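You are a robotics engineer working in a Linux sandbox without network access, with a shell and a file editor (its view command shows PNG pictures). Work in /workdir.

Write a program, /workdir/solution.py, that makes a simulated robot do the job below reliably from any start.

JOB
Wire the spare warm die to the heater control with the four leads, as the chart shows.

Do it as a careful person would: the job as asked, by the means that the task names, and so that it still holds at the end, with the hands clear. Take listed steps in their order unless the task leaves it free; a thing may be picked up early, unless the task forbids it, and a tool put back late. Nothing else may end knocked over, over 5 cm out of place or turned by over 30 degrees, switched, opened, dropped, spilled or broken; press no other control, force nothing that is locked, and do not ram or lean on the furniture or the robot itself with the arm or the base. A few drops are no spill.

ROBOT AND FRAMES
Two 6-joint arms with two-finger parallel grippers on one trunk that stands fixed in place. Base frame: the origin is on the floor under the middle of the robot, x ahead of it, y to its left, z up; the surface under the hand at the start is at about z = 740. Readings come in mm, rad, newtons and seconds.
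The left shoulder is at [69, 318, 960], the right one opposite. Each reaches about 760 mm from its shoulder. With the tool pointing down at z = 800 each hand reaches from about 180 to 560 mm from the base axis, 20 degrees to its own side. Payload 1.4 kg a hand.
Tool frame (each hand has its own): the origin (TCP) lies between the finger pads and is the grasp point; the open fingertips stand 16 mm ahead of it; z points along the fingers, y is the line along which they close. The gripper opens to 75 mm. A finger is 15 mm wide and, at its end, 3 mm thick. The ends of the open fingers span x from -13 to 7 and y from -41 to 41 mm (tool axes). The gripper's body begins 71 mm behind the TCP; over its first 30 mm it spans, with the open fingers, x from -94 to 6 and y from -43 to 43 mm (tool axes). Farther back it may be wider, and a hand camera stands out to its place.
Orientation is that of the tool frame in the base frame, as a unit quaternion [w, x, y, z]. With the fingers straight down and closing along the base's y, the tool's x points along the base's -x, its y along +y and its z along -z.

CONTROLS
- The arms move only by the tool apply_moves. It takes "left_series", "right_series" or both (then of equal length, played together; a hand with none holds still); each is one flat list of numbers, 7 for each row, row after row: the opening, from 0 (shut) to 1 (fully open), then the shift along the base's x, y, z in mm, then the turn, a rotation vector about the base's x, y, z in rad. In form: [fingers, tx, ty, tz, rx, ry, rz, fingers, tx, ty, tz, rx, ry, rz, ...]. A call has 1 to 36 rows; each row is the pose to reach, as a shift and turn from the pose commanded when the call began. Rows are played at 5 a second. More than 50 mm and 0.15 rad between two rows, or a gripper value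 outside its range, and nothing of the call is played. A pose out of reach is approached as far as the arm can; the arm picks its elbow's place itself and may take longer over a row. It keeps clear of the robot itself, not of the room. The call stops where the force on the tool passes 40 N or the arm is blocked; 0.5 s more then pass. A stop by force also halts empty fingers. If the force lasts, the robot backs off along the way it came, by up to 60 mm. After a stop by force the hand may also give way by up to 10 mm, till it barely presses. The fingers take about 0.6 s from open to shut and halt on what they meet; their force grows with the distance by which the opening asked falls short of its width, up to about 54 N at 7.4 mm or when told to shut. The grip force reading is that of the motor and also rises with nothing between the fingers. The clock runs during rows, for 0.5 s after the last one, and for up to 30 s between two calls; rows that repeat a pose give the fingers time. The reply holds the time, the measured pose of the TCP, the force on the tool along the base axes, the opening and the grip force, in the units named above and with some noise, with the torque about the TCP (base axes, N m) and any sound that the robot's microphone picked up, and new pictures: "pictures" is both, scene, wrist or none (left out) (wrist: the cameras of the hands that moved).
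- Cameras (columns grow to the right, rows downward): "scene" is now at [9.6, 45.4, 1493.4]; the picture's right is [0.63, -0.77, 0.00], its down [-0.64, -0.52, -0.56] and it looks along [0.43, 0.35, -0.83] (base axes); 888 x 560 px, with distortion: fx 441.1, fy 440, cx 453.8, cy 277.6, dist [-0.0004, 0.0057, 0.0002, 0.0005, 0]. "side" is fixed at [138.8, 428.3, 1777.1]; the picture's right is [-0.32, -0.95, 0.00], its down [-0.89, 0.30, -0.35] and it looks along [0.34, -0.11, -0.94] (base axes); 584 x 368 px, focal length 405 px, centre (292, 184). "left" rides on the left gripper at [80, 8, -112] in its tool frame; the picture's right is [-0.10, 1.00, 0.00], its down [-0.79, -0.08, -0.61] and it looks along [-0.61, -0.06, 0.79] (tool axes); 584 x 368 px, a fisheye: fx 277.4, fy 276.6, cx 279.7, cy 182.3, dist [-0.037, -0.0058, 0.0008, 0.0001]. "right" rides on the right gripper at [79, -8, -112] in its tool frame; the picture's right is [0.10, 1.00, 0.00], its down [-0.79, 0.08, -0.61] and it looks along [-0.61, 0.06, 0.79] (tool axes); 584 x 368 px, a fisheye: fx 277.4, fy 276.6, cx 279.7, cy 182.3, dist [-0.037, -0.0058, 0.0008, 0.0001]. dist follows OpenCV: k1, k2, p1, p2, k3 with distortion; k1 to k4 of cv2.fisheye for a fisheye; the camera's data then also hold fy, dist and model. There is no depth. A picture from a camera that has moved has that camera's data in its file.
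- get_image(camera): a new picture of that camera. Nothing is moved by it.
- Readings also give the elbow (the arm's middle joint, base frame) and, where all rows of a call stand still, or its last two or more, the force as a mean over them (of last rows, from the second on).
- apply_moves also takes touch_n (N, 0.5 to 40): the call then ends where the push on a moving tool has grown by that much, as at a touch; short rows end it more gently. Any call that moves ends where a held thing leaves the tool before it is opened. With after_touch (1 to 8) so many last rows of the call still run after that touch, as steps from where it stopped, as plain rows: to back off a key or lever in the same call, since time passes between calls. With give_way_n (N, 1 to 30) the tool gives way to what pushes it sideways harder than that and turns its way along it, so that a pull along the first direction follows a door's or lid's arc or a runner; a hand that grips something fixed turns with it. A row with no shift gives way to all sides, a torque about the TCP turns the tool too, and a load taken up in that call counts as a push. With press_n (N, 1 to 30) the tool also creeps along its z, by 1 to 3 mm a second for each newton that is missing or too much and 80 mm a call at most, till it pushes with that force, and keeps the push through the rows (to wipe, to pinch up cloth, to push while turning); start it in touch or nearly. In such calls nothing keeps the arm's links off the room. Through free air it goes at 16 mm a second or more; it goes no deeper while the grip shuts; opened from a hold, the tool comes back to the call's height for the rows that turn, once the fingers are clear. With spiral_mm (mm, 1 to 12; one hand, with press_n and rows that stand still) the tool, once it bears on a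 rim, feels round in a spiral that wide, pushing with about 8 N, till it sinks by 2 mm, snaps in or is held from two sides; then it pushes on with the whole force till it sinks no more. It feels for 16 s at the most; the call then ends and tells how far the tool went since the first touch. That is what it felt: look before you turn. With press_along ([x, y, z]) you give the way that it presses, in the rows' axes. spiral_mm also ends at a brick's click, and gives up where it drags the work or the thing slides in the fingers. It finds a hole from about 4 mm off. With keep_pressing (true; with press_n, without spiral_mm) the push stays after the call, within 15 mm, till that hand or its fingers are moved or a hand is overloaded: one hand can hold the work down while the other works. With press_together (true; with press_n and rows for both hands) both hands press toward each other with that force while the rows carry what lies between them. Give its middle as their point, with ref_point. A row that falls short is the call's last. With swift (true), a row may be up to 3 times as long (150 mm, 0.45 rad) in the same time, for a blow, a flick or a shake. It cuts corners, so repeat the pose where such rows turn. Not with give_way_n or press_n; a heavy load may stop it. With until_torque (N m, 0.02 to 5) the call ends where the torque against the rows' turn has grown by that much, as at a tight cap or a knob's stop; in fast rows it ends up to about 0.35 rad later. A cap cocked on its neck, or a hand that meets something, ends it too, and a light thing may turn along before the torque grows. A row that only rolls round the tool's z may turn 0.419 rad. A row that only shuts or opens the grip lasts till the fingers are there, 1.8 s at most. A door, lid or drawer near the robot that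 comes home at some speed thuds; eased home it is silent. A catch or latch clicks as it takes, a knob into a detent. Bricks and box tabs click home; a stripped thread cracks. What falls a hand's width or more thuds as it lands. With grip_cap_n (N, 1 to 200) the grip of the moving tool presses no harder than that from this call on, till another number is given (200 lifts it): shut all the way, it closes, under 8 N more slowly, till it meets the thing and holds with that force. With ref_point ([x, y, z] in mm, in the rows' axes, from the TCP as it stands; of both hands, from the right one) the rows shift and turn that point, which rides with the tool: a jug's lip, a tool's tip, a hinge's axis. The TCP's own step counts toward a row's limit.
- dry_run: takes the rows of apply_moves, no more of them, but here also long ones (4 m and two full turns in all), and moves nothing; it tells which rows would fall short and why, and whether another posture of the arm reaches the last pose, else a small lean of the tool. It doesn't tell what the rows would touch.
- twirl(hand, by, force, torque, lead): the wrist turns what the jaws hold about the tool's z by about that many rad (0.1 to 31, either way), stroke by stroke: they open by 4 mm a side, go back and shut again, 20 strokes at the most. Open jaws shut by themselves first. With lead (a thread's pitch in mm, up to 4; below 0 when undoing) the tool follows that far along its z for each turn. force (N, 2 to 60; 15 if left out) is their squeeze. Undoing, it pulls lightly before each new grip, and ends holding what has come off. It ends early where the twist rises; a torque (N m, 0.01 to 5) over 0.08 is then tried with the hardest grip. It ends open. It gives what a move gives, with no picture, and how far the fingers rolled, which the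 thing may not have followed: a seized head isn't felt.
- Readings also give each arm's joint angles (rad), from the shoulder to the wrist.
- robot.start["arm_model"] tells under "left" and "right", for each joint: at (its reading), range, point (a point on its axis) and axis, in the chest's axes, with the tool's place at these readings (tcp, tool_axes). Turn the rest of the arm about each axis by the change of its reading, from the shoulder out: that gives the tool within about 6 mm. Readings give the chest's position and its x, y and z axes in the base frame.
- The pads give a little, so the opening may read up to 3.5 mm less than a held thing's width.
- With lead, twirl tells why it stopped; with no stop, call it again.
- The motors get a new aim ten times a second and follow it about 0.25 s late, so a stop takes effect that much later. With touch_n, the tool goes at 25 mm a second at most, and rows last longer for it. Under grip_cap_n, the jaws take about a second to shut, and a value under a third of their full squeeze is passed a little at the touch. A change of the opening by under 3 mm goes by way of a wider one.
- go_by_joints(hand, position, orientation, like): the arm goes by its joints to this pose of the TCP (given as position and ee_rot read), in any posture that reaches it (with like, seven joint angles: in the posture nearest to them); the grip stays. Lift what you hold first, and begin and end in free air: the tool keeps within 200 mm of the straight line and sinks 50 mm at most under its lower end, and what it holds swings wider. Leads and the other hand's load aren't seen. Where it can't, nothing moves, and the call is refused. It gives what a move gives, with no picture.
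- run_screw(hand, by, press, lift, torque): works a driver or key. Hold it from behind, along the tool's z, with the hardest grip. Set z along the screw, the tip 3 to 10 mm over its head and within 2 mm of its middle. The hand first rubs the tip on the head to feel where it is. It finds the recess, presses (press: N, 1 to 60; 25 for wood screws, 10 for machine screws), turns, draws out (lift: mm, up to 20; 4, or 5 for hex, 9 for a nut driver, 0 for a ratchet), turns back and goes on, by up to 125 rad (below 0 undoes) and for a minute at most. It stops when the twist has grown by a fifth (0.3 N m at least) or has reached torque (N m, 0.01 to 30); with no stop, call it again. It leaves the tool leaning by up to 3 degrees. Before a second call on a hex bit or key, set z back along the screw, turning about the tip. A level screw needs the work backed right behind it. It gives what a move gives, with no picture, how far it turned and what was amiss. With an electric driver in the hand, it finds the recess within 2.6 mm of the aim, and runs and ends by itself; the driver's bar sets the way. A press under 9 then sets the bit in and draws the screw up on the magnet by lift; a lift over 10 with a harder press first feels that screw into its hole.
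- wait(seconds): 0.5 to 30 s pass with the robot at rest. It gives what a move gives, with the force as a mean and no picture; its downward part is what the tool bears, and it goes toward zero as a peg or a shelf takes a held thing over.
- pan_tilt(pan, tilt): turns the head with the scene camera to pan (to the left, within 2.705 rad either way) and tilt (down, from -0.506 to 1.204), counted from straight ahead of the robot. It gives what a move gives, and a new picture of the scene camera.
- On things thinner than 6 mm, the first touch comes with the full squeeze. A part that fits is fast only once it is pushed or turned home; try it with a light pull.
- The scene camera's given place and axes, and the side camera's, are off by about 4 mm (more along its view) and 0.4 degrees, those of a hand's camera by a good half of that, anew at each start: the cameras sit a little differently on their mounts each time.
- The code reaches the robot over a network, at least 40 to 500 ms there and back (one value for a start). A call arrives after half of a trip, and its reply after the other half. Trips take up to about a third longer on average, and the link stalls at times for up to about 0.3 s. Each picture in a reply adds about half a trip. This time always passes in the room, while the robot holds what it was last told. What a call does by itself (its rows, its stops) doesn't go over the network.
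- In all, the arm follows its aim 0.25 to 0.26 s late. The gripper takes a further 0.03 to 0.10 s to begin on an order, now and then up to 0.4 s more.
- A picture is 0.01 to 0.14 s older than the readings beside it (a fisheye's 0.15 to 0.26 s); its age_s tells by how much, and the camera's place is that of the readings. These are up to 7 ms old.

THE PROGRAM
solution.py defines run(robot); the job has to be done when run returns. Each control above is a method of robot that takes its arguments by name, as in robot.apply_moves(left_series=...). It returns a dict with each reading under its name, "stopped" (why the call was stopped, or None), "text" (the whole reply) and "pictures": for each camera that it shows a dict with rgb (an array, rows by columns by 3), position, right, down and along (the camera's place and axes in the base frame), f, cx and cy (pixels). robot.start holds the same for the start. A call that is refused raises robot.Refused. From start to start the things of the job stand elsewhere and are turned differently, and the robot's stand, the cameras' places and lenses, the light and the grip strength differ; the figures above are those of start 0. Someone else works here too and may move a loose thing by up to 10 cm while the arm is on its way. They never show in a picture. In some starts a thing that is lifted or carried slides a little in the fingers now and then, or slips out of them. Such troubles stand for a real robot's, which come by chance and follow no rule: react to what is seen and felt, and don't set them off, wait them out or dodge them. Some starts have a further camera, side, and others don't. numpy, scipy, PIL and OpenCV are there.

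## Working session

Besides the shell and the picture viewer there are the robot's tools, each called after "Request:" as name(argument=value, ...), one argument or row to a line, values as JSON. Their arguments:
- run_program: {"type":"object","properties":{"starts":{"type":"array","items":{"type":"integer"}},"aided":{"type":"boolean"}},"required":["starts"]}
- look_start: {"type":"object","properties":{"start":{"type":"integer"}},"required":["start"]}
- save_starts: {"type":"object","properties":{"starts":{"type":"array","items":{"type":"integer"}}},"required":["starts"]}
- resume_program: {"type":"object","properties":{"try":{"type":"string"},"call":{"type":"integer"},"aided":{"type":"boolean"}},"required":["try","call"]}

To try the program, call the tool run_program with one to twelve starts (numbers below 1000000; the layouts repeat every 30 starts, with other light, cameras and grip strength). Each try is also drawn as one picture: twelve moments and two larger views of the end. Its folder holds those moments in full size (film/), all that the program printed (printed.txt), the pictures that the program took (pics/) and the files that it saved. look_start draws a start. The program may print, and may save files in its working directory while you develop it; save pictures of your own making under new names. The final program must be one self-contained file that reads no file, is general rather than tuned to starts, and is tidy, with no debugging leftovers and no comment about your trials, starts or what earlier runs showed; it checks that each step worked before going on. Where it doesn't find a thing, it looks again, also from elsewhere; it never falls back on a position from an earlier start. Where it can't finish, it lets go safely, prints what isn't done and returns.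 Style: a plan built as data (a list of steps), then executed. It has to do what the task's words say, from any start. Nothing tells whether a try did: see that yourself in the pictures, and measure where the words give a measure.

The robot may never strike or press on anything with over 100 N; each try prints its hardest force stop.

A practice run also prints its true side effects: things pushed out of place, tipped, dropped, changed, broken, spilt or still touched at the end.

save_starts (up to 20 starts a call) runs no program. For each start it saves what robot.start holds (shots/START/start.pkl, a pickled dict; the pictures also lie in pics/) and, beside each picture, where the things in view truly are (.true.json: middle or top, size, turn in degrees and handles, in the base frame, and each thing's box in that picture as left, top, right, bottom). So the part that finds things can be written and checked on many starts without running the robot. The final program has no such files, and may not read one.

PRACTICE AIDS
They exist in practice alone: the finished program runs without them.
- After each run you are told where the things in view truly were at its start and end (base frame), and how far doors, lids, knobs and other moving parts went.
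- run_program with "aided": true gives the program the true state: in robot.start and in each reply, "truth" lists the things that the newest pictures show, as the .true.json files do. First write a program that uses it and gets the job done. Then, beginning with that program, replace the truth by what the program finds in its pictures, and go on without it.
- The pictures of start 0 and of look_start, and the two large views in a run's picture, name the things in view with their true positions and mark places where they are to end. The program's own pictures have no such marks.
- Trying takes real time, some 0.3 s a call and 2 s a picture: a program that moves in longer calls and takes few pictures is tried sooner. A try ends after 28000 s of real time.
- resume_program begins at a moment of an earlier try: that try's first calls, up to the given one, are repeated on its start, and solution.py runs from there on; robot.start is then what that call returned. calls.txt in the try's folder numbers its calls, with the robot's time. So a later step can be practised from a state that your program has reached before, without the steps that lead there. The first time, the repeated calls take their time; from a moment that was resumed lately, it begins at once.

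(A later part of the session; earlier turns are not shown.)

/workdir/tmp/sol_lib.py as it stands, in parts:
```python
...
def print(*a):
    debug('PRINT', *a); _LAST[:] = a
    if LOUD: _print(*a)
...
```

```bash
cd /workdir; cat src/h_skills.py src/i_run.py
```

```text
# ---------------------------------------------------------------- the work

# Poses in the rig's frame from which the hand looks for a lead: x, y, z, then yaw, pitch and roll in degrees.
SEARCH_STANDS = [(-150, 0, 200, 90, 0, 0), (-150, 0, 200, -90, 0, 0), (-130, 250, 200, 70, 0, 0), (-130, -200, 200, -70, 0, 0),
                 (20, 0, 220, 90, 0, 0), (20, 0, 220, -90, 0, 0)]
HEAD_TURNS = [(0, 0.95), (0.1, 1.1), (-0.25, 0.9), (0.3, 0.85), (-0.1, 0.7)]  # pan away from the boxes, and tilt
PIN_OFFSETS = [(0, 0), (0, 2.5), (0, -2.5), (2.5, 0), (-2.5, 0)]  # aside and up, for one try after another
PROUD, STIRRED = 2.2, 1.2  # from above, a seated plug looks no farther out than that before the others, and keeps its place that well
UNSEEN = 99.0  # the gap that stands for a plug which does not show
MOST_CLEARINGS = 5  # so often are plugs drawn to get a cable away from one socket
PUSHES = (15, 19, 24)  # N, with a new grip before each harder push
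DARINGS = (1.6, 3.2, 9, 9, 9)  # for one round through the leads after another
MOST_MOVES = 60


class Job:
    """The robot's skills. Each checks its result and raises Setback if it did not work."""

    def __init__(self, robot):
        self.robot = robot
        self.arms = [Arm(robot, side) for side in ("left", "right")]
        self.arm = self.rig = self.wiring = self.plan = self.holding = None
        self.unsure, self.caught, self.inspected = set(), set(), set()  # sockets: to be looked at; whose plugs have snapped in; looked at
        self.first_seen, self.crossed, self.cleared = {}, {}, []
        self.faint = set()  # the colours whose plugs may show badly in the fingers
        self.fresh = self.at_socket = False
        self.floor = 1.0  # how much sooner than reckoned the fingertips meet the bench

    # ------------------------------------------------------------ moving

    @staticmethod
    def rest_pose(arm):
        return arm.tool_at(np.array([1.8 * np.sign(arm.shoulder[1]), 0.2, 1.45, 1.35, 0, 0]))

    def stand(self, x, y, z, *angles):
        """A looking pose; None if the hand cannot stand there."""
        tool = self.rig @ tool_pose((x, y, z), *np.multiply(angles, DEG))
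        return tool if self.plan.room(tool) > 0.1 and self.plan.clearance(tool, hand_points(20)) > 30 else None

    def travel(self, goal, load=NO_LOAD, height=95.0, opening=None, look=False, tolerance=15.0, onward=()):
        """Move to goal, if the robot's own body allows the poses that are to follow it."""
        arm = self.arm
        points = np.r_[hand_points(round(max(arm.width, opening or 0))), load]
        for margin in (20, 35, 55):
            route = self.plan.route(goal, points, height, margin)
            if arm.can_follow(np.array([*route, *onward])):
                break
            debug("route refused", margin)  #D
        else:
            if onward:
                raise Setback("the robot's own body is in the way")
        leash = min(10 + 10 * self.plan.daring, 45) if self.holding and self.plan.seated else np.inf  # a caught lead must not tug at seated plugs
        reply = arm.play(arm.order(route), opening, look=look, leash=leash)
        if not reply["stopped"] and tolerance / 2 < np.linalg.norm(arm.tool[:3, 3] - goal[:3, 3]) < leash:
            debug("   off", arm.tool[:3, 3] - goal[:3, 3])  #D
            reply = arm.play([arm.order(goal)], look=look, leash=leash)
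        if reply["stopped"] or np.linalg.norm(arm.tool[:3, 3] - goal[:3, 3]) > tolerance:
            self.fresh = False
            raise Setback("the arm did not get where it was sent")
        return reply

    def clear_view(self):
        for arm in self.arms:
            raised = shifted(arm.tool, Z * max(0, BENCH + 250 - arm.tool[2, 3]))
            if arm.play(arm.order(arm.sweep(raised, self.rest_pose(arm))), opening=20)["stopped"]:
                raise Setback(f"the {arm.side} arm was stopped on its way aside")

    def park(self):
        if np.linalg.norm(self.arm.tool[:3, 3] - self.rest_pose(self.arm)[:3, 3]) > 50:
            self.travel(self.rest_pose(self.arm), height=130, tolerance=50)

    # ------------------------------------------------------------ looking

    def head_view(self, pan, tilt):
        return View(self.robot.pan_tilt(pan=float(pan), tilt=float(tilt))["pictures"]["scene"])

    def bench_view(self, pan=0.0, tilt=0.95):
        return self.head_view(np.angle(spot(carry(self.rig, -60 * X))) + pan, tilt)

    def find_boxes(self):
        for pan, tilt in [(0.5, 0.95), (0, 0.95), (-0.5, 0.95), (0.9, 1.05), (0.3, 0.7)]:
            self.rig, match = find_rig(self.head_view(pan, tilt), 550 * np.array([np.cos(pan), np.sin(pan), 0]))
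            if match > 0.5:
                debug("rig", self.rig[:2, 3], yaw_of(self.rig) / DEG, match)  #D
                self.arm = self.arms[int(self.rig[1, 3] < 0)]
                return
        raise Setback("the heater control and the die holder were not found")

    def read_wiring(self):
        for pan, tilt in HEAD_TURNS:
            self.wiring = read_chart(self.bench_view(pan, tilt))
            if self.wiring:
                debug("chart", pan, tilt, self.wiring)  #D
                self.plan = Planner(self.arm, self.rig, self.wiring)
                return
        raise Setback("the chart could not be read")

    def calibrate(self):
        """Look at the fronts from several poses to learn the arm's errors."""
        arm = self.arm
        for tool in self.plan.looking_poses(11):
            view = arm.view(self.travel(tool, height=110, look=True))
            known = len(arm.sightings) > 2
            match = match_fronts(view, self.rig, arm.tool[:3, 3], (6, 2 * DEG) if known else (15, 4 * DEG), 16 if known else 36)
            debug("  calib", _local(self, tool), match and (len(match[1]), round(np.abs(view.project(match[1]) - match[2]).mean(), 1)))  #D
            if match:
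                arm.learn(view, *match[1:])
        debug("errors", arm.errors[:6] / DEG, arm.errors[6:12], arm.errors[12:] / DEG)  #D
        if len(arm.sightings) < 4:
            raise Setback("the hand's camera did not find the sockets")
        self.plan.approaches = {socket: self.plan.best_approach(colour, socket) for colour in self.wiring for socket in self.wiring[colour]}

    def sight_fronts(self, reply):
        """The hand's picture, and the rig's frame as it shows there."""
        view = self.arm.view(reply)
        match = match_fronts(view, self.rig, self.arm.tool[:3, 3], (3, 0.15 * DEG), 10)
        debug("NOFRONTS") if not match else 0  #D
        return view, view.pose @ inverse(match[0]) @ self.rig if match else self.rig

    def see_leads(self, view):
        self.plan.leads = find_leads(view, self.rig, {colour: self.filled(colour) for colour in self.wiring})

    def survey(self):
        """Find the leads, note the sockets with a cable across them, and check the seated plugs."""
        self.park()
        view = self.bench_view()
        self.see_leads(view)
        self.fresh = True
        SPY.note("survey", (self.rig, self.arm.errors, set(self.plan.seated), list(self.plan.tried), self.wiring))  #D
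        debug("survey", {colour: (len(lead.plugs), len(lead.cable)) for colour, lead in self.plan.leads.items()})  #D
        self.crossed = {socket: other for colour in self.wiring for socket in self.wiring[colour]
                        if self.cleared.count(socket) < MOST_CLEARINGS and (other := cable_across(view, self.rig, socket, colour))}
        self.check_plugs(view)

    def check_plugs(self, view):
        """Doubt the plugs that have stirred or stand proud. One that still does after a push pinches a cable, and has to snap anew."""
        places = {socket: find_plugged(view, self.rig, socket, colour) or (UNSEEN, 0) for colour in self.wiring for socket in self.filled(colour)}
        ys, gaps = np.reshape([(SOCKETS[socket], gap) for socket, (gap, _) in places.items()], (-1, 2)).T
        offset, slope = robust_fit(lambda line: (line[0] + line[1] * ys - gaps) / 0.6, (1, 0.005))
        for socket, (gap, aside) in places.items():
            proud = socket not in self.first_seen and gap > offset + slope * SOCKETS[socket] + PROUD
            first_gap, first_aside = self.first_seen.setdefault(socket, (gap, aside))
            if max(gap - first_gap, abs(aside - first_aside)) > STIRRED or proud and socket not in self.inspected:
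                self.unsure.add(socket)
            elif proud and gap < UNSEEN and self.cleared.count(socket) < MOST_CLEARINGS:
                debug("PINCH", socket)  #D
                self.unsure.add(socket)
                self.caught.discard(socket)

    def search(self, colour):
        """Look for a lead from other places, until something can be done with it."""
        self.fresh = False
        self.park()
        for pan, tilt in HEAD_TURNS[1:3]:
            self.see_leads(self.bench_view(pan, tilt))
            move = self.plan.next_move(colour)
            if move:
                return move
        for stand in SEARCH_STANDS:
            tool = self.stand(*stand)
            if tool is not None:
                self.see_leads(self.arm.view(self.travel(tool, look=True)))
                move = self.plan.next_move(colour)
                if move:
                    return move
        return None

    def find_target(self, view, grip, reach):
        """Move the grip's target to where this picture shows it."""
        place, yaw, found = np.r_[grip.target[:2, 3], BENCH + grip.radius], yaw_of(grip.target), None
        if grip.on_plug:
            plug, score = search_plug(view, grip.colour, place, reach, yaw + np.arange(-30, 31, 10) * DEG)
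            fits = [fit_plug(view, grip.colour, plug @ pose(abs(roll) * 4 * Z, about(X, roll)), np.r_[6, 3, 2.5, 4 * DEG, 1.5 * DEG, 6 * DEG])
                    for roll in (0, 0.5, -0.5)]
            debug("     fits", [round(fit[1], 2) for fit in fits])  #D
            plug, share = max(fits, key=lambda fit: fit[1] + 0.15 * (fit is fits[0]))
            grip.on_edge |= max(fit[1] for fit in fits) > fits[0][1] + 0.04
            debug("     plug seen", plug[:3, 3] - place, round(wrap(yaw_of(plug) - yaw) / DEG), round(score, 2), round(share, 2))  #D
            if score > 0.55 and share > 0.4:
                found = flat_pose(*plug[:3, 3], yaw_of(plug))
        else:
            paint, points = bench_map(view, view.paint(grip.colour), CABLE_RADIUS, place, (reach + 12, reach + 12), 1, yaw)
            cable = cable_points(paint, points, 1, 3)
            if len(cable):
                x, y, along = cable[np.abs(spot(cable) - spot(place)).argmin()]
                debug("     cable seen", np.r_[x, y] - place[:2], round(wrap(2 * (along - yaw)) / 2 / DEG))  #D
                if np.cos(2 * (along - yaw)) > 0:
                    found = flat_pose(x, y, place[2], yaw + wrap(2 * (along - yaw)) / 2)
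        if found is None:
            self.fresh = False
            raise Setback(f"the {grip.colour} lead is not where it was")
        grip.target[:] = found
        if self.plan.clearance(grip.tool(), grip.skin) < 3 or self.plan.room(grip.tool()) < 0.03:
            raise Setback(f"there is no room for the hand at the {grip.colour} lead")

    # ------------------------------------------------------------ picking up and laying down

    def shut(self, grip, look=False):
        arm = self.arm
        self.holding = grip
        reply = arm.play([arm.aim], opening=0, hold=4, touching=True, look=look)
        debug("     shut", arm.width)  #D
        self.check_hold()
        return reply

    def check_hold(self):
        grip = self.holding
        low, high = np.add(PLUG_WIDTHS, (0, 12 * abs(grip.roll))) if grip.on_plug else CABLE_WIDTHS
        if not low < self.arm.width < max(high, DIAGONAL_WIDTH * grip.on_edge):
            raise Setback(f"the {grip.colour} lead is not properly in the fingers")

    def release(self):
        """Open the fingers and lift them away; over the bench, spread them so that no cable stays caught between them."""
        arm, over_bench = self.arm, not self.at_socket
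        arm.play([arm.aim], opening=max(PLUG_OPENING if self.holding.on_plug else CABLE_OPENING, arm.width + 8), hold=2, touching=True)
        self.holding, self.at_socket, across = None, False, arm.tool[:3, 1]
        arm.play([arm.order(shifted(arm.tool, 32 * (Z - across * across[2])))], step=15)
        ways = shifted(arm.tool, np.outer((0, 25), Z))
        if over_bench and self.plan.clearance(ways, hand_points(WIDE_OPENING)).min() > 5 and self.plan.room(ways).min() > 0.04:
            arm.play(arm.order(ways[1:]), opening=WIDE_OPENING, step=8)

    def reach(self, grip):
        """Bring the open fingers down round the grip's target."""
        arm = self.arm
        self.find_target(arm.view(self.travel(grip.tool(45), opening=grip.opening, look=True, onward=[grip.tool()])), grip, 20)
        self.find_target(arm.view(arm.play([arm.order(grip.tool(lift)) for lift in (35, 19)], step=15, look=True)), grip, 8)
        self.fresh = False
        arm.play([arm.order(grip.tool((17 if grip.on_plug else 9) - grip.rise))], step=15)
        if grip.rise:
            arm.settle(grip.tool(self.floor))
        else:
            arm.play([arm.order(grip.tool(self.floor + 3)), arm.order(grip.tool(self.floor), -Z * (2.5 + 6 * abs(grip.roll)))], step=8, touching=True)
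            self.floor = (self.floor + np.clip(arm.loaded_tool[2, 3] - grip.tool()[2, 3] - 1, 0, 4)) / 2
        debug("     down", grip.target[:3, :3].T @ (arm.loaded_tool[:3, 3] - grip.tool()[:3, 3]))  #D

    def lay(self, there):
        lifts = [lift for lift in np.arange(60, there.hoist, 15) if self.plan.room(there.tool(lift)) > 0.05]
        for lift in lifts[-1:] + [12]:
            self.travel(there.tool(lift), height=50, tolerance=40)
        self.check_hold()
        self.arm.play([self.arm.order(there.tool(self.floor + 2))], step=8, touching=True)
        self.release()

    def let_go(self):
        """Lay down whatever is in the fingers, or leave it in its socket."""
        grip, arm = self.holding, self.arm
        if grip is None:
            return
        if self.at_socket:
            arm.play([arm.order(arm.loaded_tool)], step=9, touching=True)
            return self.release()
        try:
            if grip.on_plug and not grip.backward and arm.width > 8 and arm.tool[2, 3] > BENCH + 35:
                self.lay(self.plan.plug_rest(grip, arm.tool @ held_pose(grip.hold)))
        except Setback as setback:
            print("Setback:", setback)
        if self.holding:
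            low = shifted(arm.tool, Z * min(0, BENCH + 22 - arm.tool[2, 3]))
            if arm.width > 1 and self.plan.clearance(low, grip.skin) > 5:
                arm.play([arm.order(low)], step=15, touching=True)
            self.release()

    # ------------------------------------------------------------ plugging in

    def refit(self, view, colour, guess, spread, least_share):
        """The plug's pose in the fingers, as this picture shows it."""
        rolled = pose(rotation=about(X, np.pi / 4 * (self.arm.width > PLUG_WIDTHS[1] + 1)))
        seen, share = fit_plug(view, colour, self.arm.tool @ guess, np.r_[spread, 0.3 * DEG, DEG, 0.3 * DEG], (8, 5, 3, 2, 1.5), rolled)
        tip = X * (BODY[0] + PIN[colour])
        held = shifted(guess, carry(inverse(self.arm.tool) @ seen, tip) - carry(guess, tip))
        ahead, aside, above = inverse(held)[:3, 3]
        debug("     refit", (inverse(guess) @ held)[:3, 3], "hold", inverse(held)[:3, 3], round(share, 2))  #D
        if share < least_share or not -22 < ahead < -2 or abs(aside) > 5 or not 4 < above < 19:
            self.faint.add(colour)
            raise Setback(f"the {colour} plug does not sit well in the fingers")
        return held

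    def push_home(self, insertion, limits):
        """Seat the held plug and let go of it, or draw it back if its pin does not go in. Gives "fast", "stuck" or "out"."""
        self.at_socket = True
        self.unsure.add(insertion.approach.socket)
        if not insertion.seat(limits) and insertion.withdraw(10):
            self.note_empty(insertion.approach.socket)
            return "out"
        self.let_go()
        return "fast" if self.arm.snapped else "stuck"

    def note_empty(self, socket):
        self.at_socket = False
        for sockets in (self.unsure, self.caught, self.inspected):
            sockets.discard(socket)

    def note_seated(self, socket):
        self.plan.seated.add(socket)
        self.plan.aimed[self.plan.approaches[socket].colour].clear()
        self.unsure.discard(socket)
        self.caught.add(socket)
        self.first_seen.pop(socket, None)

    def present(self, approach, held):
        """Carry the held plug over the hanging cables to its socket, and tip off any that stays on its pin. Gives the last reply."""
        arm, plug = self.arm, approach.plug(self.rig, approach.standoff)
        load = carry(held, np.outer((-BODY[0] - BOOT, BODY[0], BODY[0] + approach.pin), X) - BODY[2] * Z)
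        height = 125 if self.plan.seated.difference(self.wiring[approach.colour]) else 75
        for tipped in (35, 55, None):
            reply = self.travel(plug @ inverse(held), load, height, look=True)
            if not pin_covered(arm.view(reply), approach.colour, arm.tool @ held):
                return reply
            debug("COVERED")  #D
            if tipped:
                height = 140
                self.travel(shifted(plug, 90 * Z) @ pose(rotation=about(Y, tipped * DEG)) @ inverse(held), load, height, tolerance=40)
        raise Setback(f"another cable stays on the {approach.colour} plug")

    def shut_on_plug(self, grip, place):
        """Shut the fingers on a plug that lies at place. Gives its pose in them."""
        view = self.arm.view(self.shut(grip, look=True))
        guess = pose(carry(inverse(self.arm.loaded_tool), place) * (1, 0, 1), held_pose(grip.hold)[:3, :3])
        return self.refit(view, grip.colour, guess, (3, 2, 1.5), 0.35)

    def take_plug(self, grip):
        """Take a plug so that enough of it stands out before the fingers. Gives its pose in them."""
        arm = self.arm
        self.reach(grip)
        held = self.shut_on_plug(grip, grip.target[:3, 3])
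        plug, too_deep = arm.loaded_tool @ held, grip.hold[1] + inverse(held)[0, 3]
        if too_deep > 5:
            debug("     BENCH REGRIP", too_deep)  #D
            arm.play([arm.aim], opening=arm.width + 7, hold=2, touching=True)
            farther_back = shifted(arm.aim, -too_deep * plug[:3, 0])
            arm.play([shifted(farther_back, 8 * Z), farther_back], step=8, touching=True)
            held = self.shut_on_plug(grip, plug[:3, 3])
        return held

    def plug_in(self, grip, socket):
        """Take a plug from the bench and seat it."""
        arm, colour, approach = self.arm, grip.colour, self.plan.approaches[socket]
        held = self.take_plug(grip)
        debug("     held roll", round(approach.roll / DEG))  #D
        reply = self.present(approach, held)
        for offset in PIN_OFFSETS:
            self.check_hold()
            view, rig = self.sight_fronts(reply)
            held = self.refit(view, colour, held, (3, 1, 3), 0.45 if colour in self.faint else 0.65)
            reply, rig = None, rig @ pose((0, *offset))
            for gap in ((approach.standoff + approach.pin + 3) / 2, approach.pin + 3):
                arm.play([arm.order(approach.plug(rig, gap) @ inverse(held))], step=15)
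            outcome = self.push_home(Insertion(arm, approach, rig, held), PUSHES)
            if outcome == "fast":
                return self.note_seated(socket)
            if outcome == "stuck":
                raise Setback(f"the {colour} plug sticks in {socket}")
        raise Setback(f"the {colour} plug did not go into {socket}")

    def take_plugged(self, socket):
        """Look at a socket from near and close the fingers on the plug in it; None if there is none."""
        arm, approach, self.fresh = self.arm, self.plan.approaches[socket], False
        held = held_pose(approach.hold)
        self.plan.seated.discard(socket)
        self.unsure.add(socket)

        def hand(rig, gap, lift):
            return approach.plug(rig, gap) @ pose(Z * lift) @ inverse(held)

        view, rig = self.sight_fronts(self.travel(hand(self.rig, 5, 40), opening=PLUG_OPENING, look=True))
        place = find_plugged(view, rig, socket, approach.colour)
        if place is None:
            return self.note_empty(socket)
        gap = max(place[0], 1)
        for lift in (28, 18, 0):
            arm.play([arm.order(hand(rig, gap, lift))], step=10)
        self.at_socket = True
        grip = Grip(approach.colour, socket_pose(rig, socket, gap), hold=approach.hold)
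        grip.on_edge = True
        self.shut(grip)
        return Insertion(arm, approach, rig, held)

    def inspect(self, socket):
        """Make sure of a doubtful socket: push home the plug in it, if there is one."""
        self.inspected.add(socket)
        insertion = self.take_plugged(socket)
        if insertion:
            outcome = self.push_home(insertion, PUSHES[:2])
            if outcome == "fast" or outcome == "stuck" and socket in self.caught:  # a plug that was home does not snap again
                return self.note_seated(socket)
            if outcome == "stuck":  # it may pinch its own cable, which comes free with the other end
                self.cleared.append(socket)
                other_end = self.filled(insertion.approach.colour) if self.cleared.count(socket) % 2 else ()
                self.unplug(min(other_end, default=socket))
            raise Setback(f"the plug does not go home in {socket}")

    def unplug(self, socket):
        """Draw a plug and lay it down, to begin anew with it."""
        debug("UNPLUG", socket)  #D
        insertion = self.take_plugged(socket)
        if insertion and insertion.withdraw(PUSHES[1]):
            self.note_empty(socket)
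            self.plan.tried = [item for item in self.plan.tried if item[0] != insertion.approach.colour]
        self.let_go()

    def advance(self, colour):
        """Do the next thing that this lead needs. Tells whether anything could be done."""
        doubtful, last_resort = self.unsure.intersection(self.wiring[colour]), self.plan.daring == DARINGS[-1]
        for socket in set(self.wiring[colour]).intersection(self.crossed) - self.caught:  # first the plug that pinches a cable, then that cable's
            in_the_way = doubtful & {socket} or socket in self.cleared and self.caught.intersection(self.wiring[self.crossed[socket]])
            if in_the_way:
                self.cleared.append(socket)
                self.unplug(min(in_the_way, key=lambda name: abs(SOCKETS[name] - SOCKETS[socket])))
                return True
        if doubtful:
            self.inspect(min(doubtful))
            return True
        move = self.plan.next_move(colour) or last_resort and self.search(colour)
        if not move and last_resort and self.filled(colour):
            self.unplug(min(self.filled(colour)))
            return True
        if not move:
            return False
        grip, goal = move
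        describe(self, grip, goal)  #D
        self.plan.tried.append((colour, grip.on_plug, spot(grip.target[:3, 3])))
        if goal in SOCKETS:
            self.plug_in(grip, goal)
        else:
            self.reach(grip)
            self.shut(grip)
            self.lay(goal)
            self.plan.aimed[colour].append(goal.heading)
        return True

    def filled(self, colour):
        return self.plan.seated.intersection(self.wiring[colour]) - self.unsure

    def connect(self, colour, daring):
        """Work on a lead until both its ends are seen to be seated."""
        self.plan.daring = daring
        for attempt in range(8, -1, -1):
            try:
                if not self.fresh:
                    self.survey()
                if len(self.filled(colour)) == 2:
                    return
                if not attempt or len(self.plan.tried) >= MOST_MOVES or not self.advance(colour):
                    break
            except (Setback, self.robot.Refused) as setback:
                print("Setback:", setback)
                self.let_go()
        raise Setback("it is put off")


# ---------------------------------------------------------------- the plan

def wiring_steps(job):
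    """Both ends of each lead, the one nearest to the boxes first. What is put off is tried again after each lead, and in later rounds."""

    def nearness(colour):
        places = job.plan.local(job.plan.leads[colour].outline)
        return places.real.mean() if len(places) else np.inf

    order = sorted(job.wiring, key=nearness, reverse=True)
    rounds = [(order[last::-1], DARINGS[0]) for last in range(len(order))] + [(order, daring) for daring in DARINGS]
    return [(f"plug in the {colour} lead", job.connect, (colour, daring)) for colours, daring in rounds for colour in colours]


def execute(robot, steps):
    """Do the steps in their order. Tells whether all of them worked."""
    worked = True
    for title, action, arguments in steps:
        try:
            action(*arguments)
        except (Setback, robot.Refused) as setback:
            print(f"Could not {title}: {setback}")
            worked = False
    return worked


def run(robot):
    job = Job(robot)
    preparation = [("move the arms out of the view", job.clear_view, ()), ("find the boxes", job.find_boxes, ()),
                   ("read the chart", job.read_wiring, ()), ("calibrate the hand", job.calibrate, ()), ("find the leads", job.survey, ())]
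    for step in preparation:
        if not execute(robot, [step]) and not execute(robot, [step]):
            print("Not done: no lead is plugged in.")
            return
    execute(robot, wiring_steps(job) + [("let go", job.let_go, ()), ("take the hand away", job.park, ())])
    missing = [f"{colour} in {socket}" for colour, sockets in job.wiring.items() for socket in sockets
               if socket not in job.plan.seated - job.unsure]
    print("Not done: " + ", ".join(missing) if missing else "All four leads are plugged in as the chart shows.")
```

```bash
cd /workdir; rm -f tmp/a.png; python3 dev/maps.py 044_start256 125 700 4 && python3 -c "
from PIL import Image; print(Image.open('tmp/a.png').size)"
```

```text
(1988, 1758)
```

View /workdir/tmp/a.png

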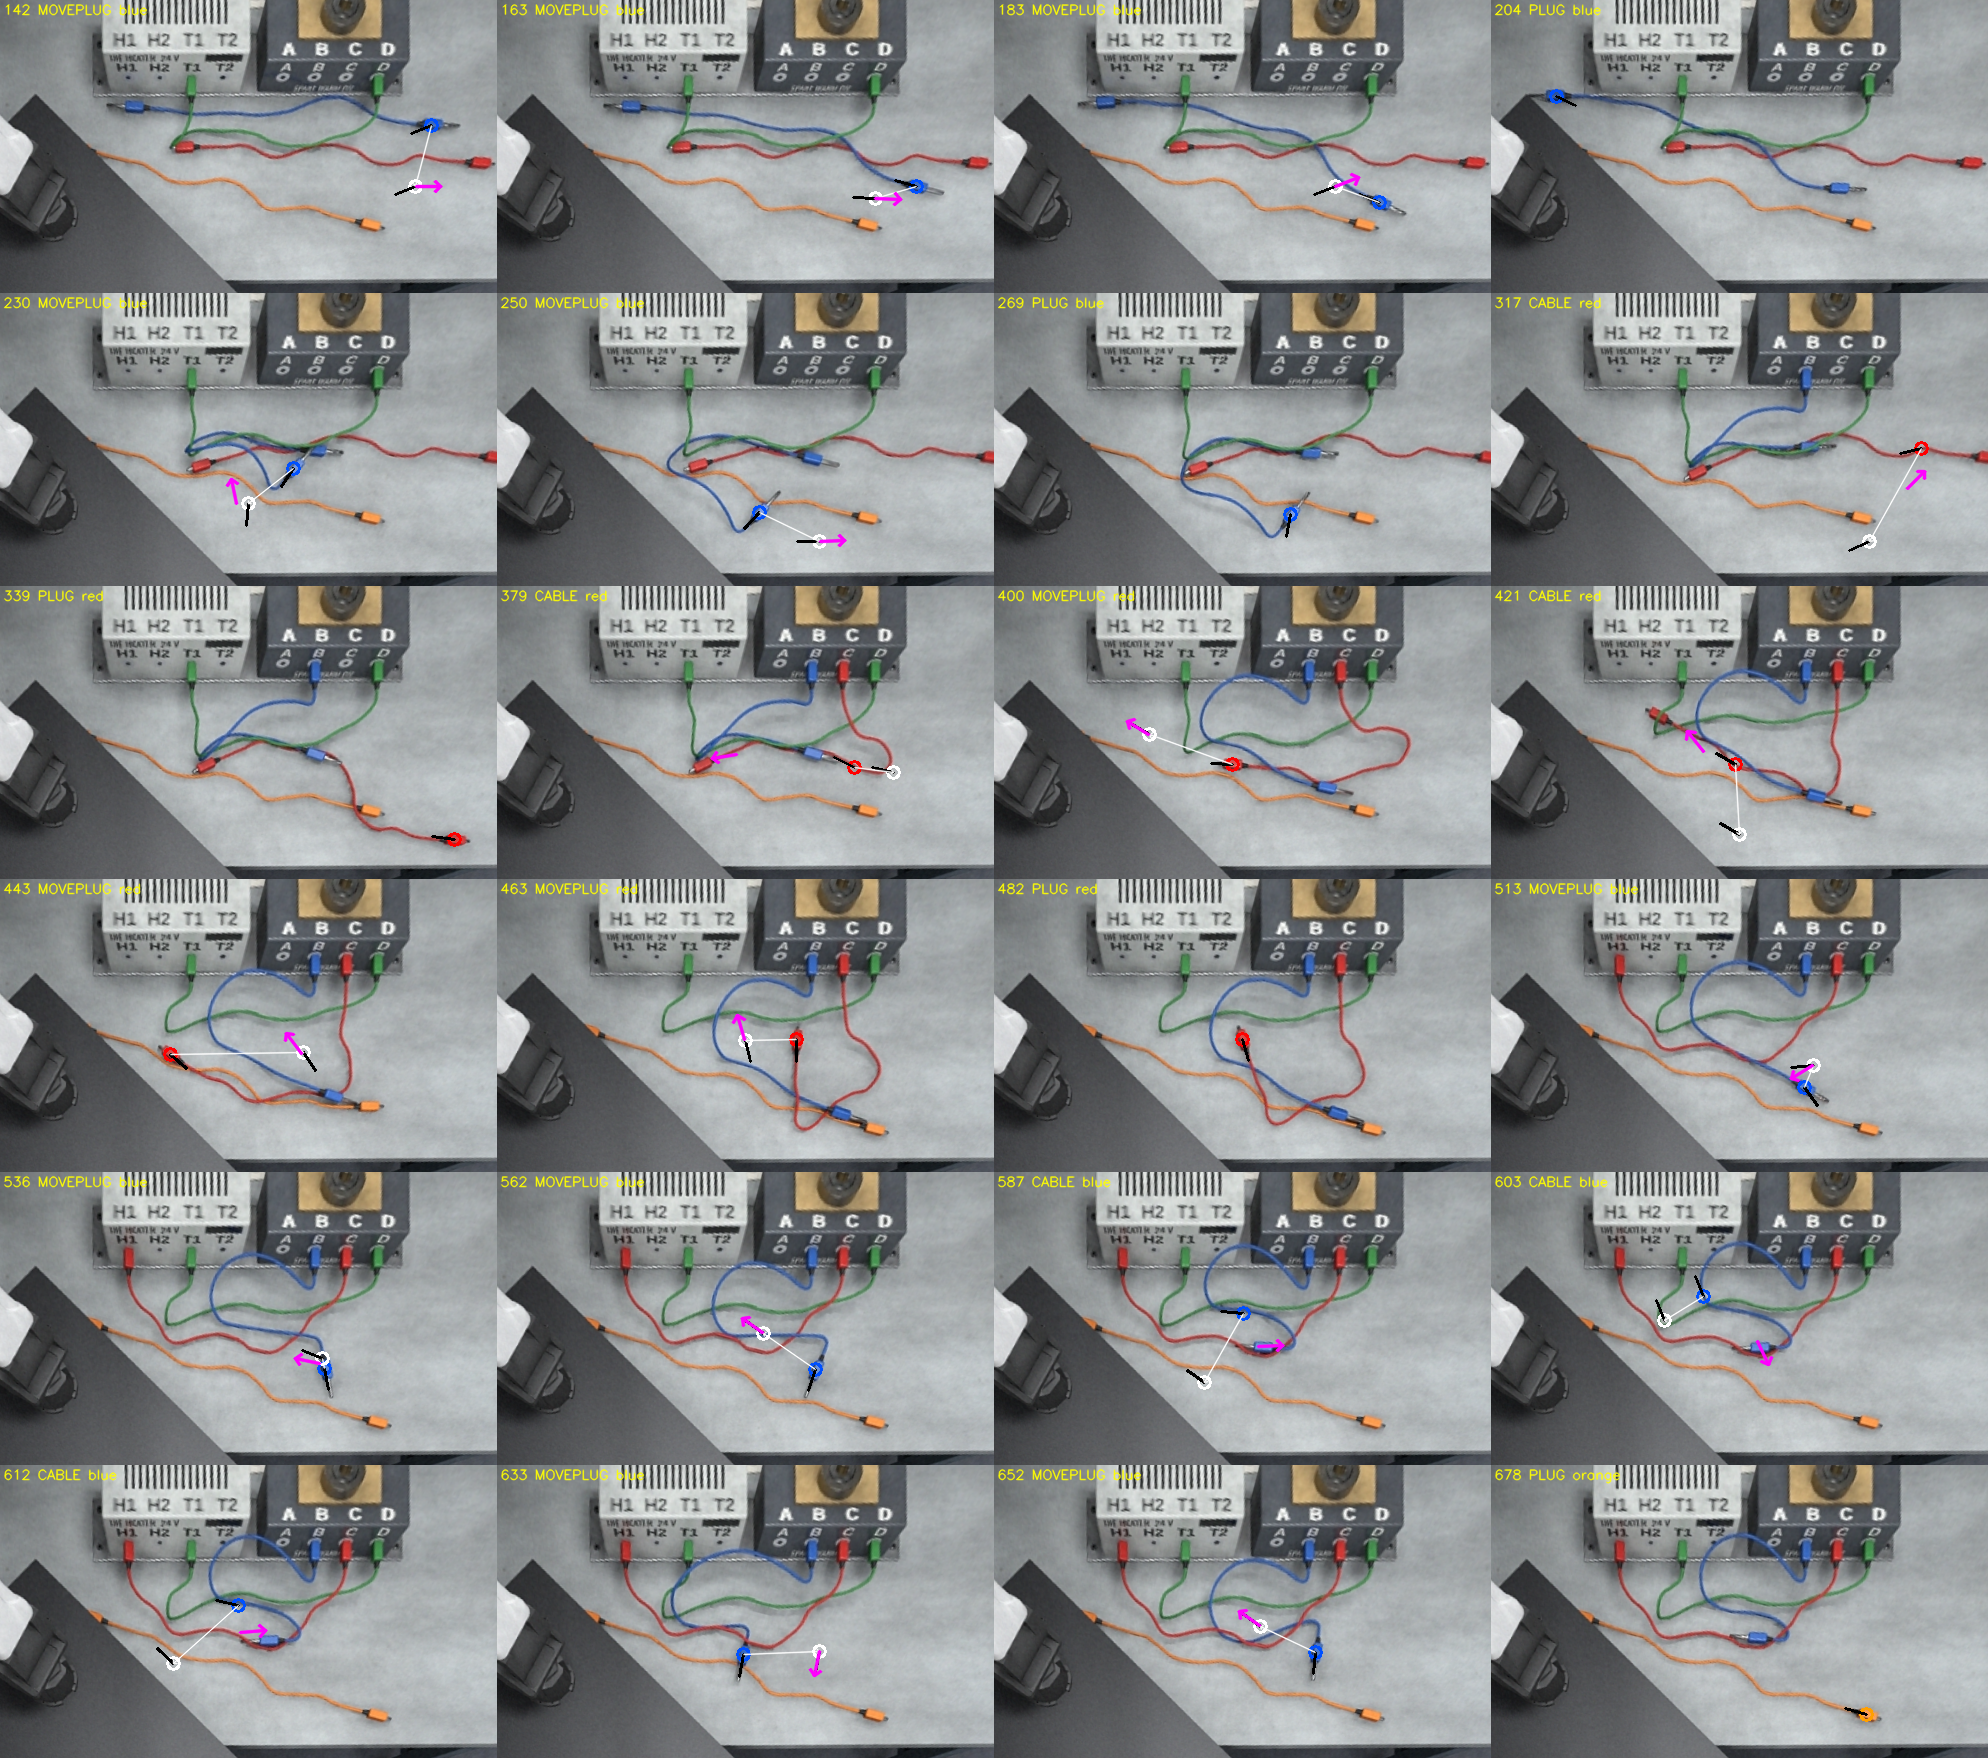

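```bash
cd /workdir; rm -f tmp/a.png; python3 dev/maps.py 044_start256 770 1400 4 && python3 -c "
from PIL import Image; print(Image.open('tmp/a.png').size)"; cp tmp/a.png tmp/a256.png; sed -n '/^\[204\]/,/^\[230\]/p' runs/044_start256/debug.txt | cut -c1-220 | head -30
```

```text
(1988, 2051)
[204] survey {'red': (2, 42), 'orange': (1, 52), 'green': (0, 37), 'blue': (2, 44)}
[204] gap T1 0.3 -0.1 1.26
[204] gap D -1.0 -0.8 1.24
[204]   PLUG blue [ -5. 295.  88.] -> T2 style 37 -13 -24  (1.66, 0.0)
[205] route refused 20
[206] route refused 35
[206] route risk 25.8
[207] route refused 55
[207] PRINT Setback: the robot's own body is in the way
[207]   MOVEPLUG blue [ -5. 295.  88.] -> [-150. -150.   13.] expect [-149. -150.   13.] [-154. -160.  -97.] style 0 0 0  (1.55, 6.17, [495, 1]) plugs [array([-154., -160.,  -95.]), array([ -5., 295.,  88.])]
[209]      fits [1.0, 1.0, 1.0]
[209]      plug seen [-2.5  2.1  0.8] 3 1.3 1.0
[210]      fits [1.0, 1.0, 0.98]
[210]      plug seen [-0.2  1.8  0.1] 0 1.3 1.0
[212]      down [0.7 0.4 1.6]
[213]      shut 13.0
[230] survey {'red': (2, 41), 'orange': (1, 51), 'green': (0, 39), 'blue': (2, 36)}
```

View /workdir/tmp/a286.png

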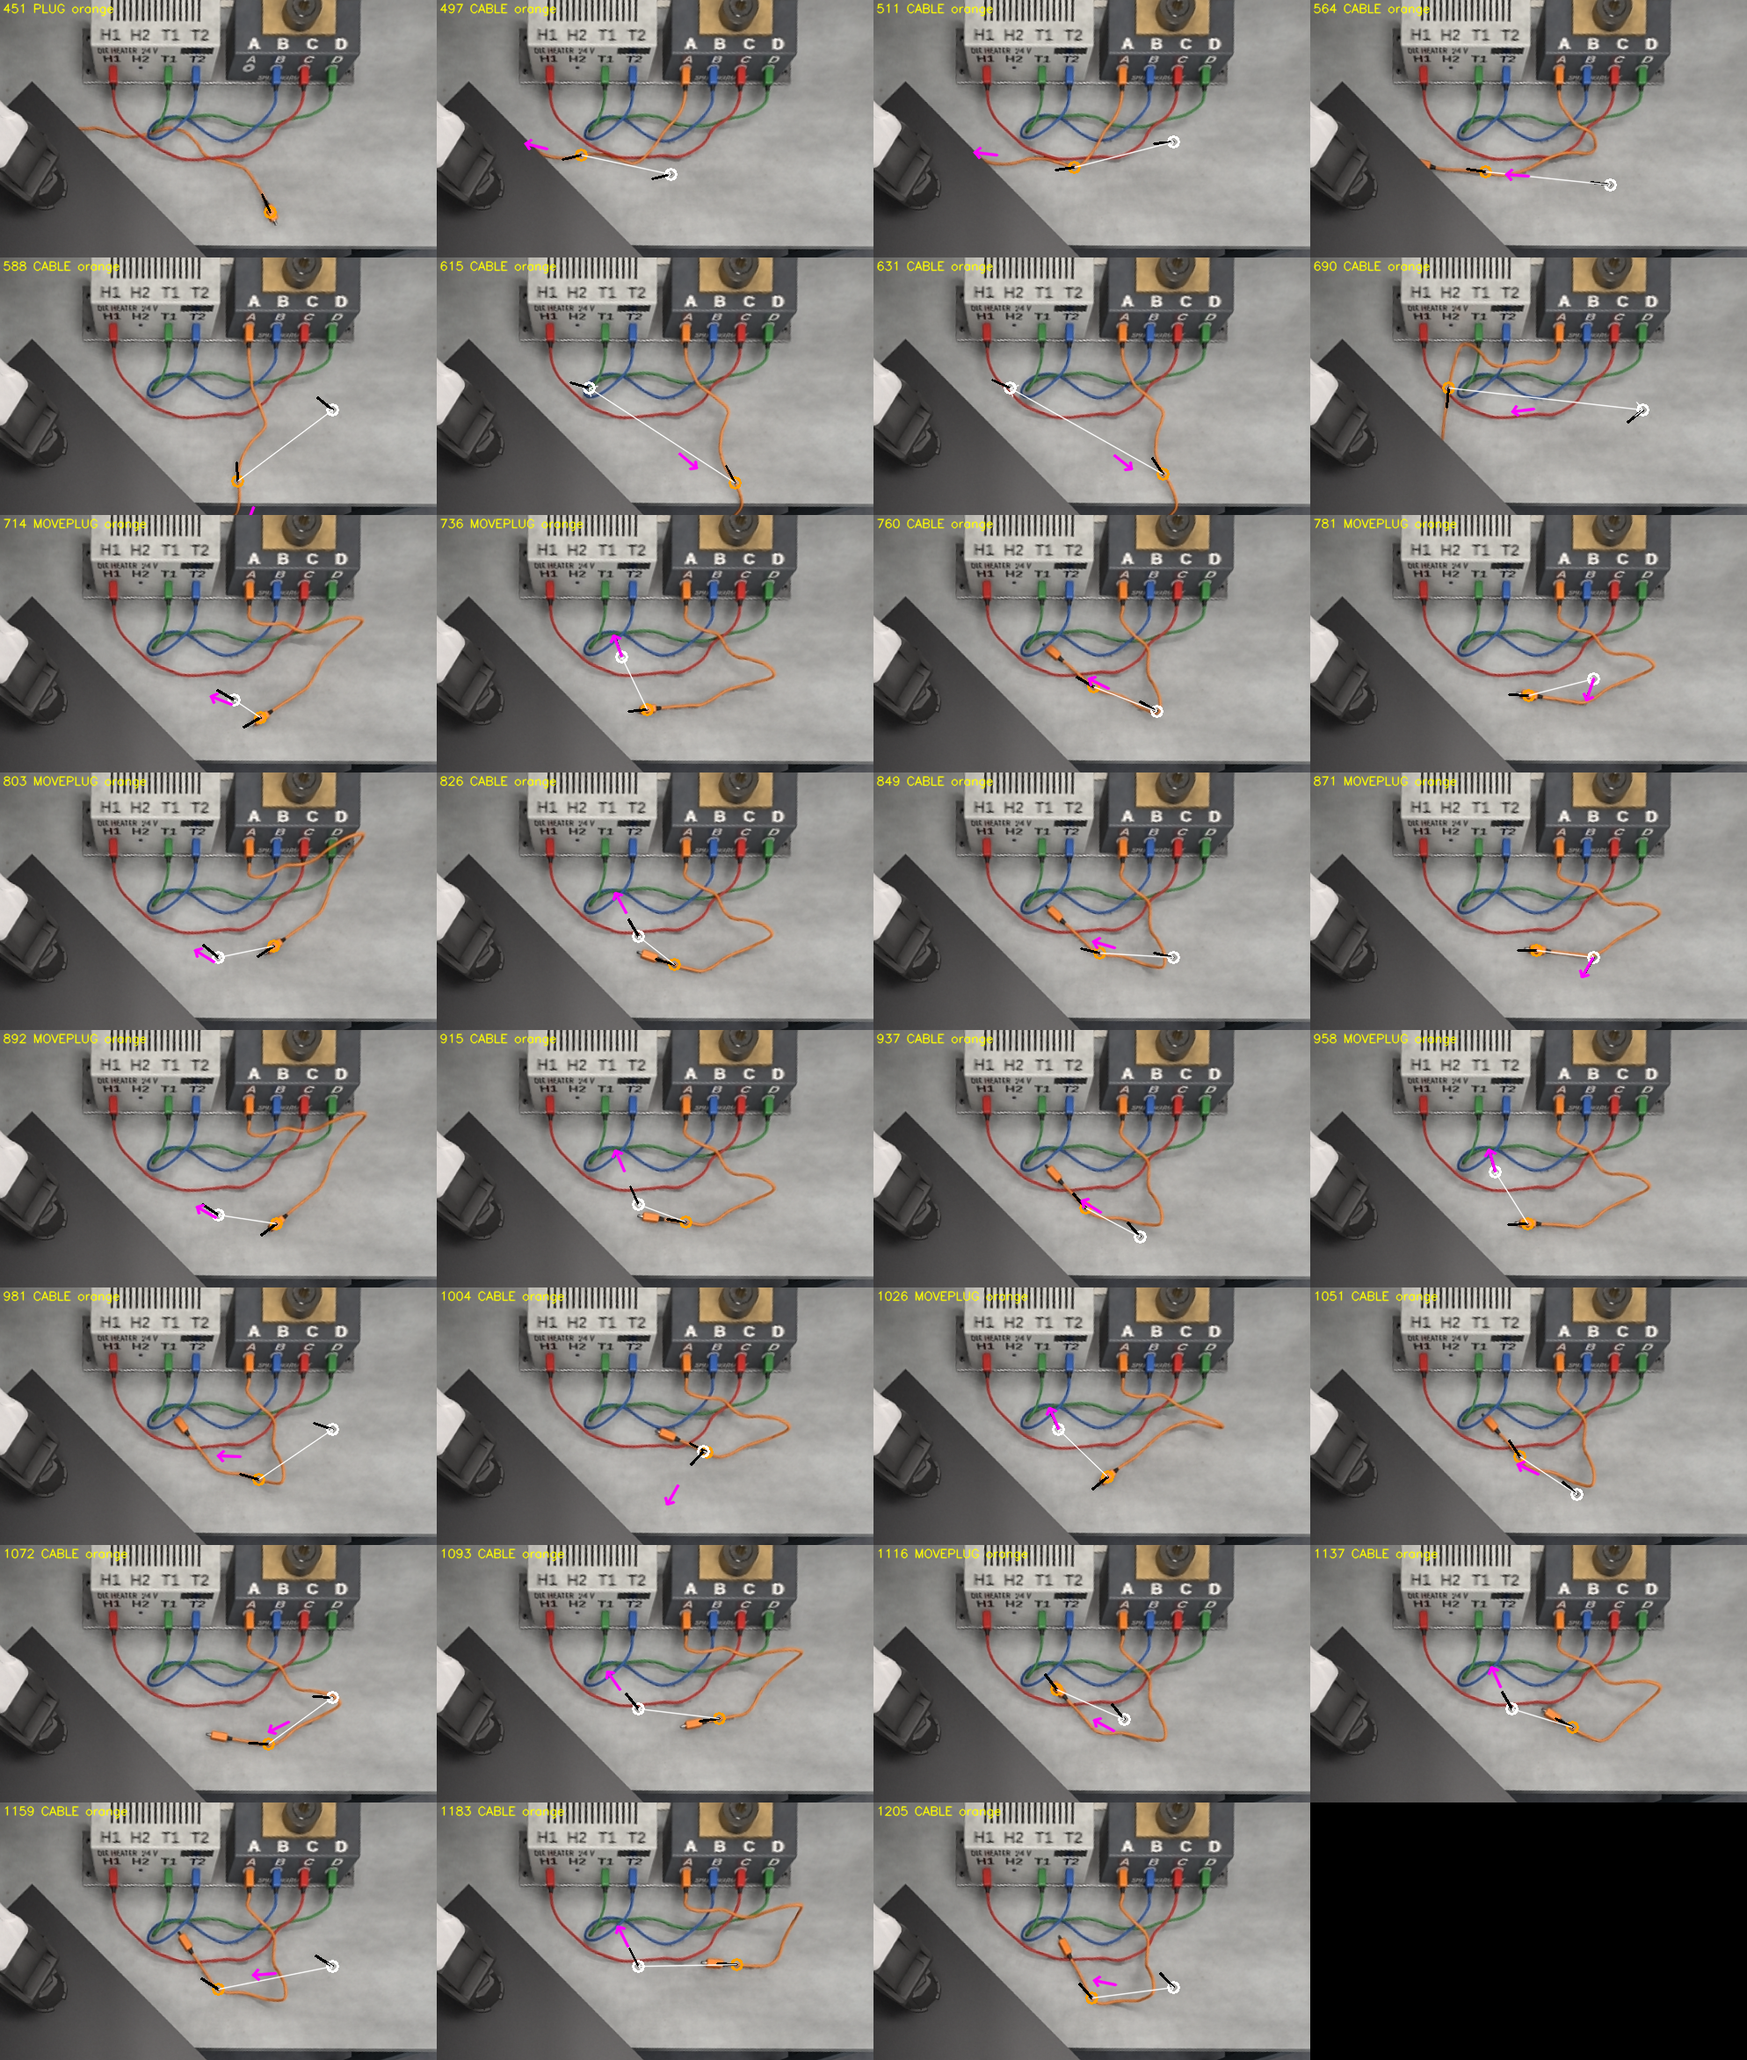

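```bash
cd /workdir; cat dev/replan.py | head -40; grep -E "^\[(760|849|937|981|1051|1116|1159|1205)\] (survey|  CABLE|  MOVE)" runs/044_start286/debug.txt | cut -c1-260
```

```text
"""replan.py run n:colour ...: what the present planner would do at logged surveys"""
import sys,time,re; sys.path.insert(0,'/workdir/dev')
from tools import *
S=lib(); DEG=S.DEG; ims=[]; k=.62; half=(400,235); cx=-85
C={'red':(0,0,255),'orange':(0,160,255),'green':(0,200,0),'blue':(255,80,0)}
args=sys.argv[1:]; jobs=[]
for a in args:
    if ':' in a: jobs[-1][1].append((int(a.split(':')[0]),[c for c in C if c[0]==a.split(':')[1]][0]))
    else: jobs.append((a,[]))
for run,want in jobs:
    p=None
    for n,t,d in entries(run):
        if n>max(want)[0]: break
        if t=='start': st=d
        if t=='pan_tilt': view=S.View(d[1]['pictures']['scene'])
        if t=='survey' and any(n==w[0] for w in want):
            if p is None:
                arm=S.Arm(Fake(st),'left'); arm.errors=d[1]; p=S.Planner(arm,d[0],WIRING); p.approaches={s:p.best_approach(c,s) for c in WIRING for s in WIRING[c]}
            p.daring=float(os.environ.get('DARE',1.6)); p.aimed={c:[0.1]*int(os.environ.get('AIM',0)) for c in C}; p.seated=d[2]; p.leads=S.find_leads(view,p.rig,{c:d[2]&set(WIRING[c]) for c in WIRING})
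            for c in [w[1] for w in want if w[0]==n]:
                t0=time.time(); m=p.next_move(c)
                im,_=S.bench_map(view,view.rgb,4,S.carry(p.rig,(cx,0,0)),half,k,S.yaw_of(p.rig)); im=im[:,:,::-1].copy()
                def px(z): l=p.local(z); return int((half[0]-l.imag)*k),int((half[1]-l.real+cx)*k)
                def hand(g,col): z=S.spot(g.target[:3,3]); cv2.circle(im,px(z),6,col,2); cv2.line(im,px(z),px(z-35*np.exp(1j*(S.yaw_of(g.target)+g.yaw))),(0,0,0),2); return z
                txt='none'
                for L in p.leads.values():
                    for z in L.spots: cv2.circle(im,px(z),1,(0,0,0),-1)
                if m:
                    g,to=m; z=hand(g,C[c]); txt=f"{'PLUG '+to if isinstance(to,str) else 'MOVE' if g.on_plug else 'CABLE'} p{g.hold[0]/DEG:.0f} r{g.roll/DEG:.0f} s{g.yaw/DEG:.0f} {'HIGH'*(g.rise>0)} {g.info[:2]}"
                    if not isinstance(to,str):
                        w=hand(to,(255,255,255)); cv2.arrowedLine(im,px(z),px(w),(255,255,255),1,cv2.LINE_AA,tipLength=.05)
                        for e,h in to.expected: cv2.arrowedLine(im,px(e),px(e+40*np.exp(1j*h)),(255,0,255),2,cv2.LINE_AA,tipLength=.3)
                ims.append(label(im,f'{n} {c[0]} {txt} {time.time()-t0:.0f}s'))
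sheet(ims,3)
[760] survey {'red': (0, 43), 'orange': (1, 42), 'green': (0, 33), 'blue': (0, 37)}
[760]   CABLE orange [-166.   -4.   59.] -> [-210. -120.   59.] expect [-169.  -32.   63.] style 15 0 180  (0.72, 5.75, [97]) plugs [array([-103.,   70.,   51.])]
[849] survey {'red': (0, 41), 'orange': (1, 42), 'green': (0, 33), 'blue': (0, 39)}
[849]   CABLE orange [-182.  -16.   76.] -> [-190. -150.   76.] expect [-171.  -42.   74.] style 15 0 180  (0.76, 5.86, [111]) plugs [array([-110.,   68.,   45.])]
[937] survey {'red': (0, 39), 'orange': (1, 46), 'green': (0, 33), 'blue': (0, 37)}
[937]   CABLE orange [-176.   10.   43.] -> [-230.  -90.   43.] expect [-185.  -17.   57.] style 15 0 180  (0.69, 5.23, [87]) plugs [array([-115.,   71.,   42.])]
[981] survey {'red': (0, 43), 'orange': (1, 41), 'green': (0, 33), 'blue': (0, 37)}
[981]   CABLE orange [-203.  -75.   73.] -> [-110. -210.   73.] expect [-161.  -41.   86.] style 15 0 180  (0.95, 6.75, [184]) plugs [array([-103.,   68.,   39.])]
[1051] survey {'red': (0, 42), 'orange': (1, 45), 'green': (0, 30), 'blue': (0, 37)}
[1051]   CABLE orange [-161.   15.   34.] -> [-230.  -90.   49.] expect [-193.  -18.   64.] style 15 0 180  (1.2, 4.95, [81]) plugs [array([-101.,   69.,   42.])]
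[1116] survey {'red': (0, 41), 'orange': (1, 46), 'green': (0, 30), 'blue': (0, 38)}
[1116]   MOVEPLUG orange [-115.   63.   39.] -> [-170.  -60.   39.] expect [-191.  -41.   62.] style 0 0 180  (0.69, 5.04, [1]) plugs [array([-115.,   63.,   39.])]
[1159] survey {'red': (0, 40), 'orange': (1, 44), 'green': (0, 31), 'blue': (0, 38)}
[1159]   CABLE orange [-192.   -0.   58.] -> [-150. -210.   58.] expect [-164. -106.   94.] style 15 0 180  (0.76, 5.87, [106]) plugs [array([-106.,   61.,   30.])]
[1205] survey {'red': (0, 42), 'orange': (1, 40), 'green': (0, 36), 'blue': (0, 39)}
[1205]   CABLE orange [-209.   -1.   42.] -> [-190. -150.   42.] expect [-185.  -45.   77.] style 15 0 180  (0.77, 5.67, [106]) plugs [array([-116.,   50.,   33.])]
```

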